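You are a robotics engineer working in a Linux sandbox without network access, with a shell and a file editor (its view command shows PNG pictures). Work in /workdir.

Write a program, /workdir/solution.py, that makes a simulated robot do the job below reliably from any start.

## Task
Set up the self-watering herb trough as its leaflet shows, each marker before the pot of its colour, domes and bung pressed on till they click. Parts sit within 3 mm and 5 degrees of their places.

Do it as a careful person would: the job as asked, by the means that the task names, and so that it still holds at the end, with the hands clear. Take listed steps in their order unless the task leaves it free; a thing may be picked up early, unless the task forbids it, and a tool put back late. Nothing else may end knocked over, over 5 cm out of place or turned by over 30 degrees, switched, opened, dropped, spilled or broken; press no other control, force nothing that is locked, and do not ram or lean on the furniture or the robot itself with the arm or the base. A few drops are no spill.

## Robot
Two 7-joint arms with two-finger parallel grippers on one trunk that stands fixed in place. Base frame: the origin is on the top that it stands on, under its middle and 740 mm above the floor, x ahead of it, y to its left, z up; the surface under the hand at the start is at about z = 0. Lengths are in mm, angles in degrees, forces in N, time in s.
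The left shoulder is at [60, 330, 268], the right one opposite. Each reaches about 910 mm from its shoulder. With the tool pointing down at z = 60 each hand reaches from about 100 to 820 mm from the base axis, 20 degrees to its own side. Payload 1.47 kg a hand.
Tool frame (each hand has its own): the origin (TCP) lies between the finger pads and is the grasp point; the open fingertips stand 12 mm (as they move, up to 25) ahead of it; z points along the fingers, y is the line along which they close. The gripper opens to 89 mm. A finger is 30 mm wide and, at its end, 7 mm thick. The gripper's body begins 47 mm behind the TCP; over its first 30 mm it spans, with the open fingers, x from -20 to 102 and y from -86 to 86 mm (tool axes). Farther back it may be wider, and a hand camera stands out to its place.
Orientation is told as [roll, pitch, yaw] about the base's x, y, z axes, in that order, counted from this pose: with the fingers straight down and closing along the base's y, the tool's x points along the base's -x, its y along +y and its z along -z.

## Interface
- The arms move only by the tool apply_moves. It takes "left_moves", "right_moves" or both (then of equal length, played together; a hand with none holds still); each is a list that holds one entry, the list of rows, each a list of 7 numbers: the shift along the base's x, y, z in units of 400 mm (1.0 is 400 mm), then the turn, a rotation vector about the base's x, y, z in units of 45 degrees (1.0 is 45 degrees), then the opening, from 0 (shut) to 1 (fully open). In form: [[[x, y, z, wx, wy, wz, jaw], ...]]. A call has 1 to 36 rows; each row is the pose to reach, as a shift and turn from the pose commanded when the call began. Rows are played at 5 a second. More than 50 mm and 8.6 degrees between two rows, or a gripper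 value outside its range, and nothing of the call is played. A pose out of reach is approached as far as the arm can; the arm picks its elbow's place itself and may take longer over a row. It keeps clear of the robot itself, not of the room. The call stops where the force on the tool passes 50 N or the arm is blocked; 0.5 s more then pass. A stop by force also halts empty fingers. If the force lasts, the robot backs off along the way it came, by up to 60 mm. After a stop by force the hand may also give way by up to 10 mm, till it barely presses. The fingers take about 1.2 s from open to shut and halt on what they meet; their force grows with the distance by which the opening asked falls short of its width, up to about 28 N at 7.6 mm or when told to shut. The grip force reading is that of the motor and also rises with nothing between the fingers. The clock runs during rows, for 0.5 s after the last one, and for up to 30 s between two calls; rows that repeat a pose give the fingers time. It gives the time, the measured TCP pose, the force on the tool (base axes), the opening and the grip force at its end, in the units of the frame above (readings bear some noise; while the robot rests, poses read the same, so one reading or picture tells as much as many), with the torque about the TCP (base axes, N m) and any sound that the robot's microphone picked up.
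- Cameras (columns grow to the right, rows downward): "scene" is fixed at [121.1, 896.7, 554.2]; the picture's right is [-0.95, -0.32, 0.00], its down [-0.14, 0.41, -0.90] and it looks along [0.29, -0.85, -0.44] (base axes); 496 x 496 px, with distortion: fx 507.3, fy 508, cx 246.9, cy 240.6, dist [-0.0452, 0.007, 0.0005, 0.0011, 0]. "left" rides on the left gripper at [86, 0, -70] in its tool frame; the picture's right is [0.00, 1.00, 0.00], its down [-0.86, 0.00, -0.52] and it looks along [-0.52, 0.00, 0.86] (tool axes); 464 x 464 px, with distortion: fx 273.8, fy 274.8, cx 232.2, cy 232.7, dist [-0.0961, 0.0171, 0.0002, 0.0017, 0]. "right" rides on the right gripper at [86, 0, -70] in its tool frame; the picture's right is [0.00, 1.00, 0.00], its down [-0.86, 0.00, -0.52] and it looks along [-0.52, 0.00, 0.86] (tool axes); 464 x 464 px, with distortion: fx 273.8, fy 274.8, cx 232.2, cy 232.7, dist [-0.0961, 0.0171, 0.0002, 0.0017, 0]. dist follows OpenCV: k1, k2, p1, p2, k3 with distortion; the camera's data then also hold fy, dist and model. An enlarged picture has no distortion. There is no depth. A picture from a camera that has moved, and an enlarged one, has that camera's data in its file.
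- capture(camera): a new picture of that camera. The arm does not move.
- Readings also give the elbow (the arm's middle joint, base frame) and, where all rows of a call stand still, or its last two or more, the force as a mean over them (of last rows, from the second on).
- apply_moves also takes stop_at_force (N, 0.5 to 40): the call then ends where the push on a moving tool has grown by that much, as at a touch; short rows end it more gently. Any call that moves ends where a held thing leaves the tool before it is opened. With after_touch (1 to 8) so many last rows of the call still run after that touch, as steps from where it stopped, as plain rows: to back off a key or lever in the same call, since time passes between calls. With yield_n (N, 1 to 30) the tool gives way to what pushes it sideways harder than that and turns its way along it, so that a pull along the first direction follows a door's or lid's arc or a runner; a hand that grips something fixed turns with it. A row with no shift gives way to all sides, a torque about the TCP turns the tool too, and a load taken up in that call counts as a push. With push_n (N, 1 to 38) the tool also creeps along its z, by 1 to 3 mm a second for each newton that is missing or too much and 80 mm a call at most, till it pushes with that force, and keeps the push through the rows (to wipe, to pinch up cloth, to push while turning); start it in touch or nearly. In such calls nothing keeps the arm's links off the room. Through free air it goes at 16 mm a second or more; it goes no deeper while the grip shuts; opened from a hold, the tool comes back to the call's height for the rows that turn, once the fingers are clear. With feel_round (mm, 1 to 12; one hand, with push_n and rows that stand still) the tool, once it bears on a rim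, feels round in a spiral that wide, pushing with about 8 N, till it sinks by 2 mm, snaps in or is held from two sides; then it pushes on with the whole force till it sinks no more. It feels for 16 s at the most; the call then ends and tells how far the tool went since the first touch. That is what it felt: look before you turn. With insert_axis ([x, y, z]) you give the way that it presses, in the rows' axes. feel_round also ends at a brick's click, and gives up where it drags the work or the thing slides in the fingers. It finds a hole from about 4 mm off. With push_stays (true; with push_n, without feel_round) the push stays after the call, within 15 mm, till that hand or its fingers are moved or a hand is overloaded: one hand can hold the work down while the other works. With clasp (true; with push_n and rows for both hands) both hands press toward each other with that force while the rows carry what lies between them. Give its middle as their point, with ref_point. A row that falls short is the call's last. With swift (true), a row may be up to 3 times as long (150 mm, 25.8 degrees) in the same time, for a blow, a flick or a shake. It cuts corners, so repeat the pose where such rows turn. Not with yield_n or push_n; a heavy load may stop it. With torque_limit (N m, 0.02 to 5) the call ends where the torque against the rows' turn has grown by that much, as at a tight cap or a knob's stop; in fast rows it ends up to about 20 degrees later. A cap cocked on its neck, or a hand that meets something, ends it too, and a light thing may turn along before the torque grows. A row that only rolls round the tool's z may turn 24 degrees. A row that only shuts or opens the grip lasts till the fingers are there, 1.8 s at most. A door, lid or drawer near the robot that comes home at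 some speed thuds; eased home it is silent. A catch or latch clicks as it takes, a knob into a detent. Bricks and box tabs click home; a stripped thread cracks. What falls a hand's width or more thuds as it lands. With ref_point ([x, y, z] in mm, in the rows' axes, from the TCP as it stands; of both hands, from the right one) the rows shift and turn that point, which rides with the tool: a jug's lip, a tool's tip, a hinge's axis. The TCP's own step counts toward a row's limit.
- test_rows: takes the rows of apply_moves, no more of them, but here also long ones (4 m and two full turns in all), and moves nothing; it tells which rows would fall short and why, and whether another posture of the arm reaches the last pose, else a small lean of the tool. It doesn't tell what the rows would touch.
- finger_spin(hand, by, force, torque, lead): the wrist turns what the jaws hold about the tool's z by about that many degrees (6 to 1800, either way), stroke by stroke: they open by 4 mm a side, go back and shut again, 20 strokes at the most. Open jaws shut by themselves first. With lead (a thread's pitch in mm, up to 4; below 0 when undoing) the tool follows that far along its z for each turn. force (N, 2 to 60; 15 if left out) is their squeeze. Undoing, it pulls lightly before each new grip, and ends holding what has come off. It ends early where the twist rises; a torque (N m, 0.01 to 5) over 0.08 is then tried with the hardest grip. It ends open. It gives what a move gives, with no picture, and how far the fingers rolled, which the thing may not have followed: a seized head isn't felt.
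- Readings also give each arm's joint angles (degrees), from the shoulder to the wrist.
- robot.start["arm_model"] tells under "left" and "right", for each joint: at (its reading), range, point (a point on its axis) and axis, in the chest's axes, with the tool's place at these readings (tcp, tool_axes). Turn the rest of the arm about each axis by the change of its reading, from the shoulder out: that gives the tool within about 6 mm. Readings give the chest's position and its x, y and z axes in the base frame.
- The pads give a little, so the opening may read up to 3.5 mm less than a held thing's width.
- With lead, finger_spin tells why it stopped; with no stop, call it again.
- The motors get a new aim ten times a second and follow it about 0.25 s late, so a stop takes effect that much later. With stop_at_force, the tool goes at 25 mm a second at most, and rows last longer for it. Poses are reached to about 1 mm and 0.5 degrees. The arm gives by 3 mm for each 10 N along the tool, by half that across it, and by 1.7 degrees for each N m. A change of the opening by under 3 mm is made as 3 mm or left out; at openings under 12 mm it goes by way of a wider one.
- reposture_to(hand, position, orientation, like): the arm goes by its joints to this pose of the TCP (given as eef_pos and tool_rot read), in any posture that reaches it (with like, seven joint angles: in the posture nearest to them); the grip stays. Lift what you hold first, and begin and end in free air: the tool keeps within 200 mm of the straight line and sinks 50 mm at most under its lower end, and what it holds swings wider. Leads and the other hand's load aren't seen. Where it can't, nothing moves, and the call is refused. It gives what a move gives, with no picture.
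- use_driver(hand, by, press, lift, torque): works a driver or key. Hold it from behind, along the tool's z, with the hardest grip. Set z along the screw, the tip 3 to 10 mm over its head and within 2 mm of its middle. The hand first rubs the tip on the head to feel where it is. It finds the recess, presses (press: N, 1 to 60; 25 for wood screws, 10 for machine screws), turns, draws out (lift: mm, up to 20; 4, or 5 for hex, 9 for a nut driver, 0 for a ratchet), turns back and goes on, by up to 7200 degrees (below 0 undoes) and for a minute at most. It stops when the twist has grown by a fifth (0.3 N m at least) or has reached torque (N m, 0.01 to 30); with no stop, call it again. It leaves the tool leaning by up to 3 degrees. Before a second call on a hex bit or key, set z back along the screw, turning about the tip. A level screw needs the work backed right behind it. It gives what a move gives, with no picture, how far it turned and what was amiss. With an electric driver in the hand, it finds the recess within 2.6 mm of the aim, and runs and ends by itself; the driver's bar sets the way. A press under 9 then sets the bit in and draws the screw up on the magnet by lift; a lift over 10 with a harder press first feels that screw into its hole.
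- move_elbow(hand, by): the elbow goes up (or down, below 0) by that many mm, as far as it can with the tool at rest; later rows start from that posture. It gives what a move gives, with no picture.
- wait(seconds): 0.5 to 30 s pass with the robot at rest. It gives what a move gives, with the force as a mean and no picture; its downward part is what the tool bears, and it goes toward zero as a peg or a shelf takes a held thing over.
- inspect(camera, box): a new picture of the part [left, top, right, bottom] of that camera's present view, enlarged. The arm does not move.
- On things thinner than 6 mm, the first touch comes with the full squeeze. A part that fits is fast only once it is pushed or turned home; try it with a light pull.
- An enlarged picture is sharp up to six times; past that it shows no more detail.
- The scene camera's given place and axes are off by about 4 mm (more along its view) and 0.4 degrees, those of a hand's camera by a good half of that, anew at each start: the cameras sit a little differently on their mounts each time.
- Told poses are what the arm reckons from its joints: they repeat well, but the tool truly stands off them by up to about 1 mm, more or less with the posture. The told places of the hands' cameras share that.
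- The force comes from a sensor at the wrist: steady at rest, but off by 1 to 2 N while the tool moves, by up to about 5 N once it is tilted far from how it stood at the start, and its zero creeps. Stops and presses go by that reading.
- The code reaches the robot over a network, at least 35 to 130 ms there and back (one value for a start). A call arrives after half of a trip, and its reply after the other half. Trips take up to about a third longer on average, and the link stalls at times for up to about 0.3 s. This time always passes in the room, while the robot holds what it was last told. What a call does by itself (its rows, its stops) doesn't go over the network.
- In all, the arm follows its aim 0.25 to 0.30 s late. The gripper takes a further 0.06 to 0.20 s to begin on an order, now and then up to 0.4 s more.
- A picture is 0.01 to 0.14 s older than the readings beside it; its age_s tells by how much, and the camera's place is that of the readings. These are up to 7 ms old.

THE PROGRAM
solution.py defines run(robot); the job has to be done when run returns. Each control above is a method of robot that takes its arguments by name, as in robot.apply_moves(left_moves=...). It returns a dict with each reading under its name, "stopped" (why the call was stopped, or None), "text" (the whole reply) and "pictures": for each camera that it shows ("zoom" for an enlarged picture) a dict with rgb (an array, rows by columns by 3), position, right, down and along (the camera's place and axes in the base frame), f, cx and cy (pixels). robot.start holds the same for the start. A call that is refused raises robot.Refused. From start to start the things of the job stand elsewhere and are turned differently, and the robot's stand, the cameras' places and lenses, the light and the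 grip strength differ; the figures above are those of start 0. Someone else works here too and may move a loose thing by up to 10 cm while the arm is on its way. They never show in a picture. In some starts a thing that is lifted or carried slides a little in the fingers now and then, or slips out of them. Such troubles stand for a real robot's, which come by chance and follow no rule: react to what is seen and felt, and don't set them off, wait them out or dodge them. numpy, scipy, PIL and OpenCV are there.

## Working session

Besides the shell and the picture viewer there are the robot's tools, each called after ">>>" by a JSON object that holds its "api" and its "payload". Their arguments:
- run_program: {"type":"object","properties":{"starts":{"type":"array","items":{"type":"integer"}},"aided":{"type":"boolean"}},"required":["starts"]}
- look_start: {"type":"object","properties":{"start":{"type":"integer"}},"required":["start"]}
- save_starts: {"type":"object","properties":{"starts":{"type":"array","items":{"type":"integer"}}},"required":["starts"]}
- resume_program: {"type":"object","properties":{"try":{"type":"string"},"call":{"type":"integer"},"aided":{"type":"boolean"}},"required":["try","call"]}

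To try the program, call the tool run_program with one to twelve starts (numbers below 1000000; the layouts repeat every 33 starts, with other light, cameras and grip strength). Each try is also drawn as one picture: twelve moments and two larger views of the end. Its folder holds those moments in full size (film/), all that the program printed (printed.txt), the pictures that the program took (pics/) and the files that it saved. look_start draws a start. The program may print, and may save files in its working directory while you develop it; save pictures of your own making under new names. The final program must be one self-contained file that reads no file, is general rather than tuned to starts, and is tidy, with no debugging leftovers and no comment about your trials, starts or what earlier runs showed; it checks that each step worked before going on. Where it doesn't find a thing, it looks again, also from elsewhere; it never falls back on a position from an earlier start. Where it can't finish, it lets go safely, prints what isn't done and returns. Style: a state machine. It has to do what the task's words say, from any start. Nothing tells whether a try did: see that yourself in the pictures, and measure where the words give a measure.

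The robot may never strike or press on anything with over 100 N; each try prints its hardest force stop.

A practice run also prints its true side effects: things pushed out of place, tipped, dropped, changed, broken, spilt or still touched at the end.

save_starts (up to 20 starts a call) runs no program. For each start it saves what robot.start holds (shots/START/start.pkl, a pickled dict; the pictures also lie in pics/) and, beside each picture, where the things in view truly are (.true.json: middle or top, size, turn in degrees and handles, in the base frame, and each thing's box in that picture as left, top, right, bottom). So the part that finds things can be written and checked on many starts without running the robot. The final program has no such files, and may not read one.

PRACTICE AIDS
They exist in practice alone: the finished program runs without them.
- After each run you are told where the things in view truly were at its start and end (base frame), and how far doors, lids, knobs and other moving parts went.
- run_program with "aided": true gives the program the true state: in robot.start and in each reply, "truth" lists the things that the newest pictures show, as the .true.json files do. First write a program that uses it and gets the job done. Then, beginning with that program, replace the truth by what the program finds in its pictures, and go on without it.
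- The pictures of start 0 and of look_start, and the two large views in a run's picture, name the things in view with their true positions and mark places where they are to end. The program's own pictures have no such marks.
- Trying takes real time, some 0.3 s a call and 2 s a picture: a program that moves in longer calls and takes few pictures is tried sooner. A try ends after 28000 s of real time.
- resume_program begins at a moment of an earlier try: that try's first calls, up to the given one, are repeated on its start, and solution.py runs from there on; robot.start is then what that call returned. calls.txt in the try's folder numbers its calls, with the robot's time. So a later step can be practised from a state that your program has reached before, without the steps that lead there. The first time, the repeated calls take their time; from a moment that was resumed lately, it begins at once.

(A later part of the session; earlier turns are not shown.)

View /tmp/a.png

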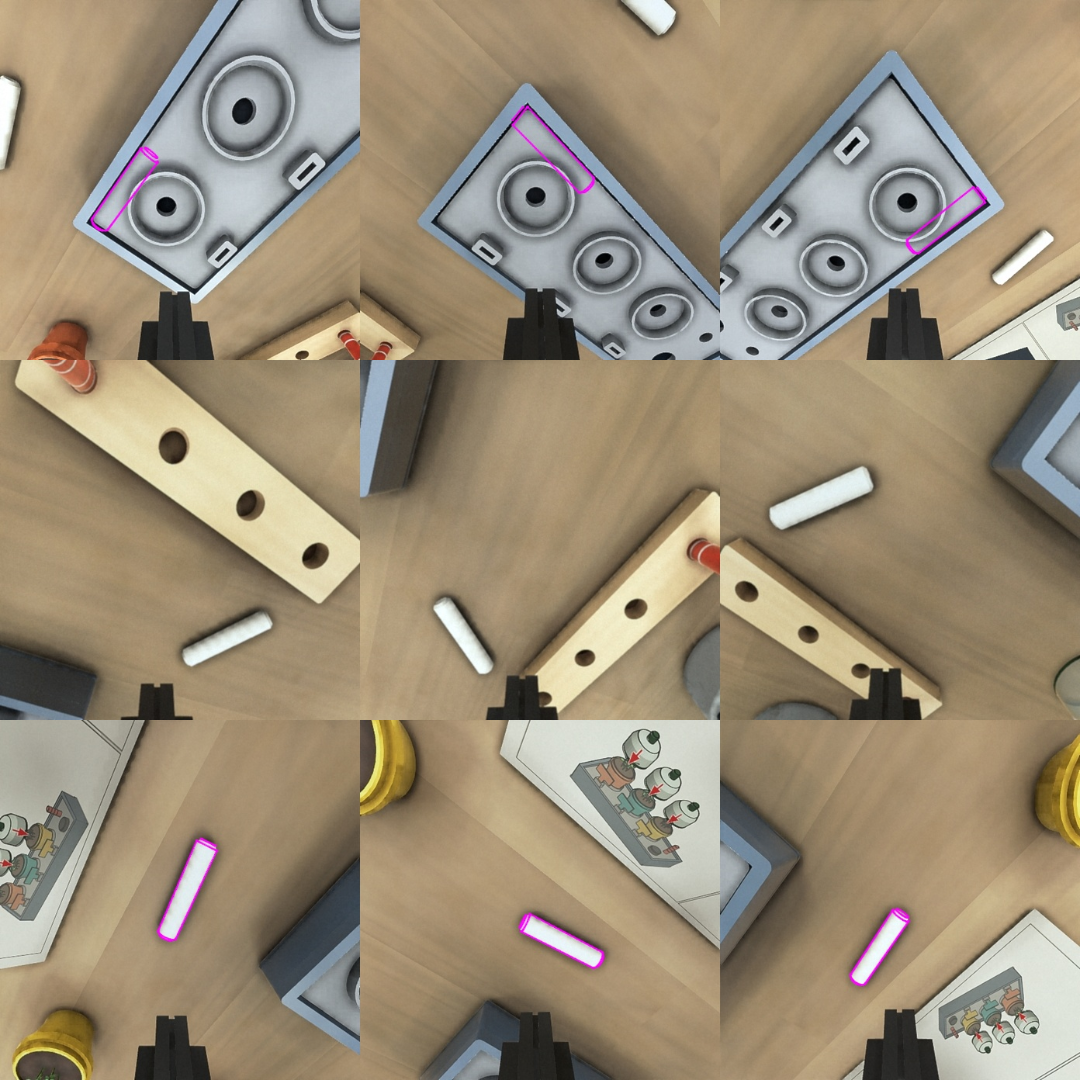

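```bash
cd /workdir; wc -l src/*.py; ls; ls dev
```

```text
   82 src/10_geom.py
  109 src/20_shapes.py
  167 src/30_vision.py
  138 src/40_parts.py
  246 src/50_arm.py
  256 src/60_plan.py
  192 src/70_find.py
  107 src/75_fit.py
  720 src/80_job.py
 2017 total
__pycache__
dev
pics
runs
shots
solution.py
src
start0
at.sh
build.sh
d1.py
d2.py
d3.py
d4.py
data.py
drop.py
dropview.py
dv.py
fall.py
findtest.py
fit0.py
fitdeck.py
heldtest.py
hooks.py
kin.py
leaf.py
lg.sh
lib0.py
mont.py
mounts.pkl
ov.py
ovs.py
plantest.py
resume.py
rs.sh
sec.sh
slip.py
survey_only.py
```

```bash
cd /workdir; cat src/10_geom.py src/20_shapes.py
```

```text
import itertools
import re
from collections import Counter
from dataclasses import dataclass, replace

import cv2
import numpy as np
from scipy.spatial.transform import Rotation

# ---------------------------------------------------------------- poses (4 x 4; mm, degrees)

UP = np.array([0.0, 0.0, 1.0])


def pose(xyz=(0, 0, 0), rot=None):
    T = np.eye(4)
    T[:3, 3] = xyz
    if rot is not None:
        T[:3, :3] = rot
    return T


def rotvec(v):
    return Rotation.from_rotvec(np.asarray(v, float), degrees=True).as_matrix()


def turn_between(a, b):
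    """Rotation vector, in base axes, that turns pose a into pose b."""
    return Rotation.from_matrix(b[:3, :3] @ a[:3, :3].T).as_rotvec(degrees=True)


def standing(x, y, z=0.0, yaw=0.0):
    return pose((x, y, z), rotvec((0, 0, yaw)))


def moved(T, shift=(0, 0, 0), turn=(0, 0, 0), pivot=(0, 0, 0)):
    """T shifted along the base axes and turned about a point given in its own frame."""
    rot = rotvec(turn) @ T[:3, :3]
    return pose(T[:3, 3] + shift + (T[:3, :3] - rot) @ pivot, rot)


def raised(T, dz):
    return moved(T, (0, 0, dz))


def inv(T):
    return pose(-T[:3, :3].T @ T[:3, 3], T[:3, :3].T)


def apply(T, points):
    return np.asarray(points, float) @ T[:3, :3].T + T[:3, 3]


def norm(v):
    return np.linalg.norm(v, axis=-1)


def unit(v):
    return v / (norm(v)[..., None] + 1e-12)


def wrap(angle, period=360.0):
    return (angle + period / 2) % period - period / 2


def heading(v):
    return np.degrees(np.arctan2(v[1], v[0]))


def yaw_of(T):
    return heading(T[:3, 0])


def tilt_of(T):
    return np.degrees(np.arccos(np.clip(T[2, 2], -1, 1)))


def gap(a, b):
    """Level distance between two poses."""
    return norm(a[:2, 3] - b[:2, 3])


# ---------------------------------------------------------------- shapes
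# An outline is an array of rows [point, tangent] in the shape's own frame.

def line(a, b, step=2.0):
    a, b = np.array(a, float), np.array(b, float)
    n = max(2, int(norm(b - a) / step))
    points = a + (np.arange(n)[:, None] + 0.5) / n * (b - a)
    return np.c_[points, np.tile(unit(b - a), (n, 1))]


def ring(x, y, z, radius, step=2.0):
    t = np.linspace(0, 2 * np.pi, max(16, int(2 * np.pi * radius / step)), endpoint=False)
    c, s, o = np.cos(t), np.sin(t), np.zeros_like(t)
    return np.c_[x + radius * c, y + radius * s, z + o, -s, c, o]


def frame(x, y, z, length, width, corner=0.0, step=2.0):
    a, b = length / 2, width / 2
    sides = []
    for s in (-1, 1):
        sides.append(line((x - a + corner, y + s * b, z), (x + a - corner, y + s * b, z), step))
        sides.append(line((x + s * a, y - b + corner, z), (x + s * a, y + b - corner, z), step))
    return np.vstack(sides)


def box_points(low, high, step):
    """A grid of points through a box."""
    ticks = [np.linspace(a, b, int(np.ceil((b - a) / step)) + 1) for a, b in zip(low, high)]
    return np.array(list(itertools.product(*ticks)))


def behind_boxes(points, eye, boxes):
    """Which points are hidden from the eye by boxes given as (low corner, high corner)."""
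    ray = eye - points
    ray = np.where(np.abs(ray) < 1e-9, 1e-9, ray)
    hidden = np.zeros(len(points), bool)
    for low, high in boxes:
        a, b = (np.array(low) - points) / ray, (np.array(high) - points) / ray
        enter, leave = np.minimum(a, b).max(1), np.maximum(a, b).min(1)
        hidden |= (enter < leave) & (leave > 0) & (enter < 1)
    return hidden


class Blocky:
    """A shape with fixed edges; its boxes hide the edges behind them."""

    def __init__(self, edges, boxes=()):
        self.edges = np.vstack([np.zeros((0, 6)), *edges])
        self.boxes = [(np.array(low) + 0.3, np.array(high) - 0.3) for low, high in boxes]

    def outline(self, eye):
        return self.edges[~self.hides(self.edges[:, :3], eye)]

    def hides(self, points, eye):
        return behind_boxes(points, eye, self.boxes)


class Round:
    """A solid turned about z. Its profile lists (radius, height) from the foot upward."""

    def __init__(self, profile, rings=(), flanks=None, step=1.5):
        self.r, self.z = np.array(profile, float).T
        self.z = self.z + 1e-4 * np.arange(len(self.z))
        self.edges = np.vstack([ring(0, 0, z, r, step) for r, z in list(profile) + list(rings)])
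        self.flanks = flanks or [p for p in zip(profile, profile[1:]) if p[1][1] - p[0][1] > 4]
        self.step = step

    def outline(self, eye):
        parts = [self.edges]
        for (r0, z0), (r1, z1) in self.flanks:
            at_eye = r0 + (r1 - r0) * (eye[2] - z0) / (z1 - z0)
            if abs(at_eye) < 0.95 * norm(eye[:2]):
                for side in (-1, 1):
                    t = np.arctan2(eye[1], eye[0]) + side * np.arccos(at_eye / norm(eye[:2]))
                    c, s = np.cos(t), np.sin(t)
                    parts.append(line((r0 * c, r0 * s, z0), (r1 * c, r1 * s, z1), self.step))
        edges = np.vstack(parts)
        return edges[~self.hides(edges[:, :3], eye)]

    def hides(self, points, eye):
        way = np.geomspace(0.7, 90, 24)[:, None, None] * unit(eye - points) + points
        radius = np.interp(way[..., 2], self.z, self.r, left=-1, right=-1)
        return (norm(way[..., :2]) < radius - 0.15).any(0)


class Group:
    """Several shapes, each given with its pose in the group's frame."""

    def __init__(self, members):
        self.members = members

    def outline(self, eye):
        parts = []
        for shape, T in self.members:
            edges = shape.outline(apply(inv(T), eye))
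            parts.append(np.c_[apply(T, edges[:, :3]), edges[:, 3:] @ T[:3, :3].T])
        edges = np.vstack(parts)
        return edges[~hidden_by(self.members, edges[:, :3], eye)]


def hidden_by(screens, points, eye):
    """Which points are hidden from the eye by shapes given with their poses."""
    hidden = np.zeros(np.shape(points)[:-1], bool)
    for shape, T in screens:
        back = inv(T)
        hidden |= shape.hides(apply(back, points), apply(back, eye))
    return hidden
```

```bash
cd /workdir; cat src/30_vision.py src/40_parts.py
```

```text
# ---------------------------------------------------------------- pictures and shape fitting

SWELL = 0.1     # blur and glare make a thing look wider or narrower by about this much


class View:
    """A picture and the pose of its camera (x right, y down, z along the view)."""

    def __init__(self, picture, camera, screens=()):
        self.picture, self.rgb = picture, picture["rgb"]
        self.camera, self.eye = camera, camera[:3, 3]
        self.focal = np.array([picture["f"], picture.get("fy", picture["f"])])
        self.centre = np.array([picture["cx"], picture["cy"]]) - 0.5
        self.dist = np.array(picture.get("dist", np.zeros(5)), float)
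        self.screens = list(screens)
        self.size = np.array(self.rgb.shape[1::-1])
        self.level = (self.rgb / (np.median(self.rgb) + 25)).astype(np.float32)
        self.soft = cv2.GaussianBlur(self.level, (0, 0), 0.8)
        self.cache = {}

    def seen_from(self, camera):
        return View(self.picture, camera)

    def behind(self, screens):
        """The same view with more shapes, given with their poses, that hide what is behind them."""
        return View(self.picture, self.camera, self.screens + screens)

    def project(self, points):
        local = (points - self.eye) @ self.camera[:3, :3]
        depth = np.maximum(local[..., 2], 1e-3)
        u, v = np.clip(local[..., 0] / depth, -3, 3), np.clip(local[..., 1] / depth, -3, 3)
        if self.dist.any():
            k1, k2, p1, p2, k3 = self.dist
            r2 = u * u + v * v
            g = 1 + r2 * (k1 + r2 * (k2 + r2 * k3))
            u, v = (u * g + 2 * p1 * u * v + p2 * (r2 + 2 * u * u),
                    v * g + p1 * (r2 + 2 * v * v) + 2 * p2 * u * v)
        return np.stack([u, v], -1) * self.focal + self.centre

    def on_level(self, pixels, z):
        """The points at height z that these pixels show."""
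        flat = (np.array(pixels, float).reshape(-1, 1, 2) - self.centre) / self.focal
        flat = cv2.undistortPoints(flat, np.eye(3), self.dist)[:, 0]
        rays = np.c_[flat, np.ones(len(flat))] @ self.camera[:3, :3].T
        return self.eye + rays * ((z - self.eye[2]) / np.minimum(rays[:, 2], -1e-3))[:, None]

    def scale(self, points):
        """Pixels to a millimetre."""
        return self.focal[0] / np.maximum((points - self.eye) @ self.camera[:3, 2], 1.0)

    def shows(self, points, margin=3):
        uv = self.project(points)
        inside = ((uv > margin) & (uv < self.size - 1 - margin)).all(-1)
        return inside & ~hidden_by(self.screens, points, self.eye)

    def edge_field(self, blur):
        """Per pixel the edge's doubled direction, of length 1 where the edge is strong."""
        if blur not in self.cache:
            tone = cv2.GaussianBlur(np.log(self.level + 0.17), (0, 0), blur)
            gx, gy = (cv2.Sobel(tone, cv2.CV_32F, *d) * (blur / 8) for d in ((1, 0), (0, 1)))
            xx, xy, yy = (gx * gx).sum(2), (gx * gy).sum(2), (gy * gy).sum(2)
            self.cache[blur] = np.dstack([xx - yy, 2 * xy]) / (xx + yy + 0.035 ** 2)[..., None]
        return self.cache[blur]

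    def trace(self, shape, T):
        """The shape's visible edge points (base frame), their pixels and their normals."""
        edges = shape.outline(apply(inv(T), self.eye))
        points, tangents = apply(T, edges[:, :3]), edges[:, 3:] @ T[:3, :3].T
        seen = self.shows(points)
        points, tangents = points[seen], tangents[seen]
        uv = self.project(points)
        along = unit(self.project(points + 0.1 * tangents) - uv)
        return points, uv, np.c_[-along[:, 1], along[:, 0]]


def sample(image, uv, outside=cv2.BORDER_CONSTANT):
    """Image values at an (n, m, 2) array of pixels."""
    return cv2.remap(image, uv.astype(np.float32), None, cv2.INTER_LINEAR, borderMode=outside)


def agreement(view, shape, T, shifts, slack, most=240):
    """For each shift of the shape the mean agreement of its outline with the picture's edges."""
    points, uv, normals = view.trace(shape, T)
    if len(points) < 12:
        return np.zeros(len(shifts)), 0
    keep = np.linspace(0, len(points) - 1, min(len(points), most)).astype(int)
    points, (nx, ny) = points[keep], normals[keep].T
    blur = float(np.clip(np.round(slack * np.median(view.scale(points)) * 2) / 2, 0.7, 6))
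    found = sample(view.edge_field(blur), view.project(points + shifts[:, None]))
    return (found[..., 0] * (nx * nx - ny * ny) + found[..., 1] * (2 * nx * ny)).mean(1), len(uv)


def search(views, shape, starts, reach, step, axes=((1, 0, 0), (0, 1, 0))):
    """The best pose among the starts and their shifts on a grid, short ones first, and its score."""
    counts = np.ceil(np.broadcast_to(reach, len(axes)) / step)
    ticks = [np.arange(-n, n + 1) * step for n in counts]
    shifts = np.array(list(itertools.product(*ticks))) @ np.array(axes, float)
    best, best_score = starts[0], -1.0
    for T in starts:
        scores, counts = zip(*(agreement(v, shape, T, shifts, 0.45 * step) for v in views))
        total = np.array(counts) @ np.array(scores) / max(sum(counts), 1) - 0.004 * norm(shifts)
        if total.max() > best_score:
            best, best_score = moved(T, shifts[total.argmax()]), total.max()
    return best, best_score


def match(views, shape, T, slack=0.8):
    """How well the shape's outline lies on the pictures' edges, up to 1."""
    return search(views, shape, [T], 0, slack)[1]


def nearest_edges(view, uv, normals, reach):
    """Along each normal the offset (pixels) of the strongest edge near by, and whether one is."""
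    t = np.arange(-np.ceil(reach) - 1.5, np.ceil(reach) + 1.6, 0.5)
    strip = sample(view.soft, uv[:, None] + t[:, None] * normals[:, None], cv2.BORDER_REPLICATE)
    slope, t = norm(strip[:, 2:] - strip[:, :-2]), t[1:-1]
    peak = (slope[:, 1:-1] >= slope[:, :-2]) & (slope[:, 1:-1] > slope[:, 2:])
    worth = peak * np.sqrt(slope[:, 1:-1]) * np.exp(-0.7 * (t[1:-1] / reach) ** 2)
    rows, k = np.arange(len(uv)), worth.argmax(1) + 1
    a, b, c = slope[rows, k - 1], slope[rows, k], slope[rows, k + 1]
    offset = t[k] + 0.25 * np.clip((a - c) / np.minimum(a - 2 * b + c, -1e-9), -2, 2)
    return offset, peak[rows, k - 1] & (b > 0.018)


def refine(views, shape, start, loose, reaches=(2.0, 1.2, 0.8, 0.6, 0.5), prior=None, axes=None,
           pivot=(0, 0, 0)):
    """Fits the shape's pose to the pictures' edges.

    loose tells how far the pose may lie from the prior: three shifts of the shape's pivot and three
    turns about it, along the given axes. Returns the pose and the share of the outline found.
    """
    prior = start if prior is None else prior
    axes = np.eye(3) if axes is None else axes
    stiffness = np.diag(1 / np.maximum([*loose, SWELL], 1e-3) ** 2)
    T, share = start, 0.0
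    for reach in reaches:
        rows, misses, spans, total = [], [], [], 0
        for view in views:
            points, uv, normals = view.trace(shape, T)
            if len(points) < 6:
                continue
            scale = np.median(view.scale(points))
            span = max(reach * scale, 1.2)
            offset, found = nearest_edges(view, uv, normals, span)
            pull = np.stack([((view.project(points + 0.1 * a) - uv) * normals).sum(1) * 10
                             for a in axes.T], 1)
            lever = np.cross((points - apply(T, pivot)) @ axes, pull) * np.pi / 180
            outward = unit(apply(inv(T), points) * (1, 1, 0)) @ T[:3, :3].T @ axes
            rows.append(np.c_[pull, lever, (outward * pull).sum(1)][found] / scale)
            misses.append(offset[found] / scale)
            spans.append(np.full(found.sum(), span / scale))
            total += len(points)
        if sum(map(len, misses)) < 8:
            return T, 0.0
        J, miss, span = np.vstack(rows), np.concatenate(misses), np.concatenate(spans)
        away = np.r_[(apply(T, pivot) - apply(prior, pivot)) @ axes, turn_between(prior, T) @ axes, 0]
        step = np.zeros(7)
        for _ in range(5):
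            weight = 1 / (1 + ((miss - J @ step) / (0.3 * span)) ** 2)
            weight *= min(1.0, 60 / len(miss)) / (0.2 * span) ** 2
            step = np.linalg.solve((J.T * weight) @ J + stiffness,
                                   (J.T * weight) @ miss - stiffness @ away)
        T = moved(T, axes @ step[:3], axes @ step[3:6], pivot)
        share = (np.abs(miss - J @ step) < 0.6 * span).sum() / total
    return T, share


# ---------------------------------------------------------------- the kit
# Each frame lies under the middle of the part's foot. The deck's x points to the bung's end.

HERBS = ("basil", "mint", "thyme")
STATIONS = (-102.0, -24.0, 54.0)
LEDGE, RIM, PLATE, FLOOR, IN_HOLDER = 40.0, 53.0, 8.0, 8.0, 5.0
POT_ROW, MARKER_ROW, FLOAT_HOLE, BUNG_HOLE = 14.0, -40.0, (118.0, 27.0), (116.0, -21.0)


def deck_shape():
    edges = [frame(0, 0, PLATE, 290, 104, 5, 3), ring(*BUNG_HOLE, PLATE, 12.25, 1.5),
             ring(*FLOAT_HOLE, PLATE, 6.25, 1.5)]
    for x in STATIONS:
        edges += [ring(x, POT_ROW, PLATE, 7.25), ring(x, POT_ROW, 18, 27, 3),
                  ring(x, POT_ROW, 18, 24.7, 3), frame(x, MARKER_ROW, 20, 22.1, 12.1, 2, 1.5),
                  frame(x, MARKER_ROW, 20, 12.5, 3.5, 0.6, 1.5)]
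    sockets = [((x - 11, MARKER_ROW + y - 2, PLATE - 1), (x + 11, MARKER_ROW + y + 2, 20))
               for x in STATIONS for y in (-4, 4)]
    return Blocky(edges, [((-145, -52, 0), (145, 52, PLATE)), *sockets])


def trough_shape():
    edges = [frame(0, 0, RIM, 308, 122, 5, 4), frame(0, 0, RIM, 291.6, 105.6, 3, 4),
             frame(0, 0, LEDGE, 277.7, 91.7, 3, 6)]
    walls = [((-154, y - 4.1, 0), (154, y + 4.1, RIM)) for y in (-56.9, 56.9)]
    walls += [((x - 4.1, -61, 0), (x + 4.1, 61, RIM)) for x in (-149.9, 149.9)]
    return Blocky(edges, walls)


def marker_shape():
    edges = []
    for y in (-1.4, 1.4):
        edges += [line((-22, y, 47.8), (22, y, 47.8), 1), line((-4, y, 0.6), (4, y, 0.6), 1)]
        for s in (-1, 1):
            edges += [line((s * 22.9, y, 27), (s * 22.9, y, 47), 1),
                      line((s * 7, y, 26.15), (s * 22, y, 26.15), 1),
                      line((s * 6, y, 3), (s * 6, y, 26), 1)]
    edges += [line((x, -1.1, z), (x, 1.1, z), 0.4) for x in (-22.7, 22.7) for z in (26.4, 47.5)]
    return Blocky(edges, [((-22.9, -1.4, 26.15), (22.9, 1.4, 47.8)), ((-6, -1.4, 0.6), (6, 1.4, 27))])


def stick_shape(radius, chamfer, length):
    return Round([(radius - chamfer, 0), (radius, chamfer), (radius, length - chamfer),
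                  (radius - chamfer, length)], step=1.0)


def on_leaflet(x, z):
    return x, -96.5 + 0.51 * z, z


def leaflet_shape():
    corners = [on_leaflet(x, z) for x, z in ((-210, 265), (-210, 2), (210, 2), (210, 265))]
    return Blocky([line(a, b, 6) for a, b in zip(corners, corners[1:])])


@dataclass(eq=False)
class Kind:
    name: str
    shape: object
    size: tuple        # half length, half width, corner radius, height
    width: float       # between the pads
    hold: tuple        # where the fingertips go
    travel: float      # from the first touch to the seat
    proud: float       # how far above its seat it may stand when it is let go
    period: float = 0  # the turn after which it looks the same; 0 if it is round
    clicks: bool = False

    @property
    def middle(self):
        return UP * self.size[3] / 2


LEAFLET = Kind("leaflet", leaflet_shape(), (210, 97, 0, 265), 0, (), 0, 0, 360)
TROUGH = Kind("trough", trough_shape(), (154, 61, 5, RIM), 0, (), 0, 0, 180)
DECK = Kind("deck", deck_shape(), (145, 52, 5, 20), 54, (STATIONS[1], POT_ROW, 9.5), 13, 3, 360)
WICK = Kind("wick", stick_shape(7.0, 2.0, 67), (7, 7, 7, 67), 14, (0, 0, 52), 40, 5)
FLOAT = Kind("float", stick_shape(5.95, 1.5, 85), (6, 6, 6, 85), 12, (0, 0, 63), 40, 5)
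BUNG = Kind("bung", Round([(10.6, 0), (12, 1.5), (12, 8), (16, 8), (16, 20), (14, 22)], step=1.0),
            (16, 16, 16, 22), 32, (0, 0, 11), 8, 4, clicks=True)
POT = Kind("pot", Round([(22.3, 0), (26, 39), (30, 39), (30, 47), (27, 47), (27, 53)], [(24.5, 53)]),
           (30, 30, 30, 76), 60, (0, 0, 31), 27, 3.5)
MARKER = Kind("marker", marker_shape(), (23, 1.5, 0, 48), 2.8, (0, 0, 34), 12, 3.5, 180)
DOME = Kind("dome", Round([(7.9, 48), (7.9, 61.5), (6.5, 63)], [(30.5, 0), (30.5, 4), (24, 43)],
                          [((7.9, 48), (7.9, 61.5)), ((30.2, 4), (29.9, 37))]),
            (31, 31, 31, 63), 16, (0, 0, 50), 6, 4.2, clicks=True)
STICKS, IN_BLOCKS = (WICK, FLOAT), (WICK, FLOAT, MARKER)
HOLDER = Blocky([], [((-26, -26, -5), (26, 26, 17.5))])


@dataclass(eq=False)
class Part:
    kind: Kind
    pose: np.ndarray
    herb: str = ""
    fallen: bool = False  # found by a close search, in whatever way it lies

    @property
    def tone(self):
        return self.herb or self.kind.name

    @property
    def middle(self):
        return apply(self.pose, self.kind.middle)

    @property
    def askew(self):
        return tilt_of(self.pose) > 12

    @property
    def lying(self):
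        return tilt_of(self.pose) > 50 and self.kind is not DECK


@dataclass(eq=False)
class Step:
    """One part to put in; its seat is told in the deck's frame (the deck's in the trough's)."""
    kind: Kind
    seat: np.ndarray
    herb: str = ""
    part: Part = None
    tries: int = 0
    failed: tuple = ()       # the ways of holding the part that came to nothing
    home: np.ndarray = None  # where the part stood on the table

    def __str__(self):
        return f"{self.herb} {self.kind.name}".strip()


def leaflet_steps():
    herbs = list(zip(STATIONS, HERBS))
    return ([Step(DECK, standing(0, 0, LEDGE))]
            + [Step(WICK, standing(x, POT_ROW, FLOOR - LEDGE)) for x in STATIONS]
            + [Step(FLOAT, standing(*FLOAT_HOLE, FLOOR - LEDGE)), Step(BUNG, standing(*BUNG_HOLE))]
            + [Step(POT, standing(x, POT_ROW, PLATE), herb) for x, herb in herbs]
            + [Step(MARKER, standing(x, MARKER_ROW, PLATE), herb) for x, herb in herbs]
            + [Step(DOME, standing(x, POT_ROW, PLATE + 47)) for x in STATIONS])
```

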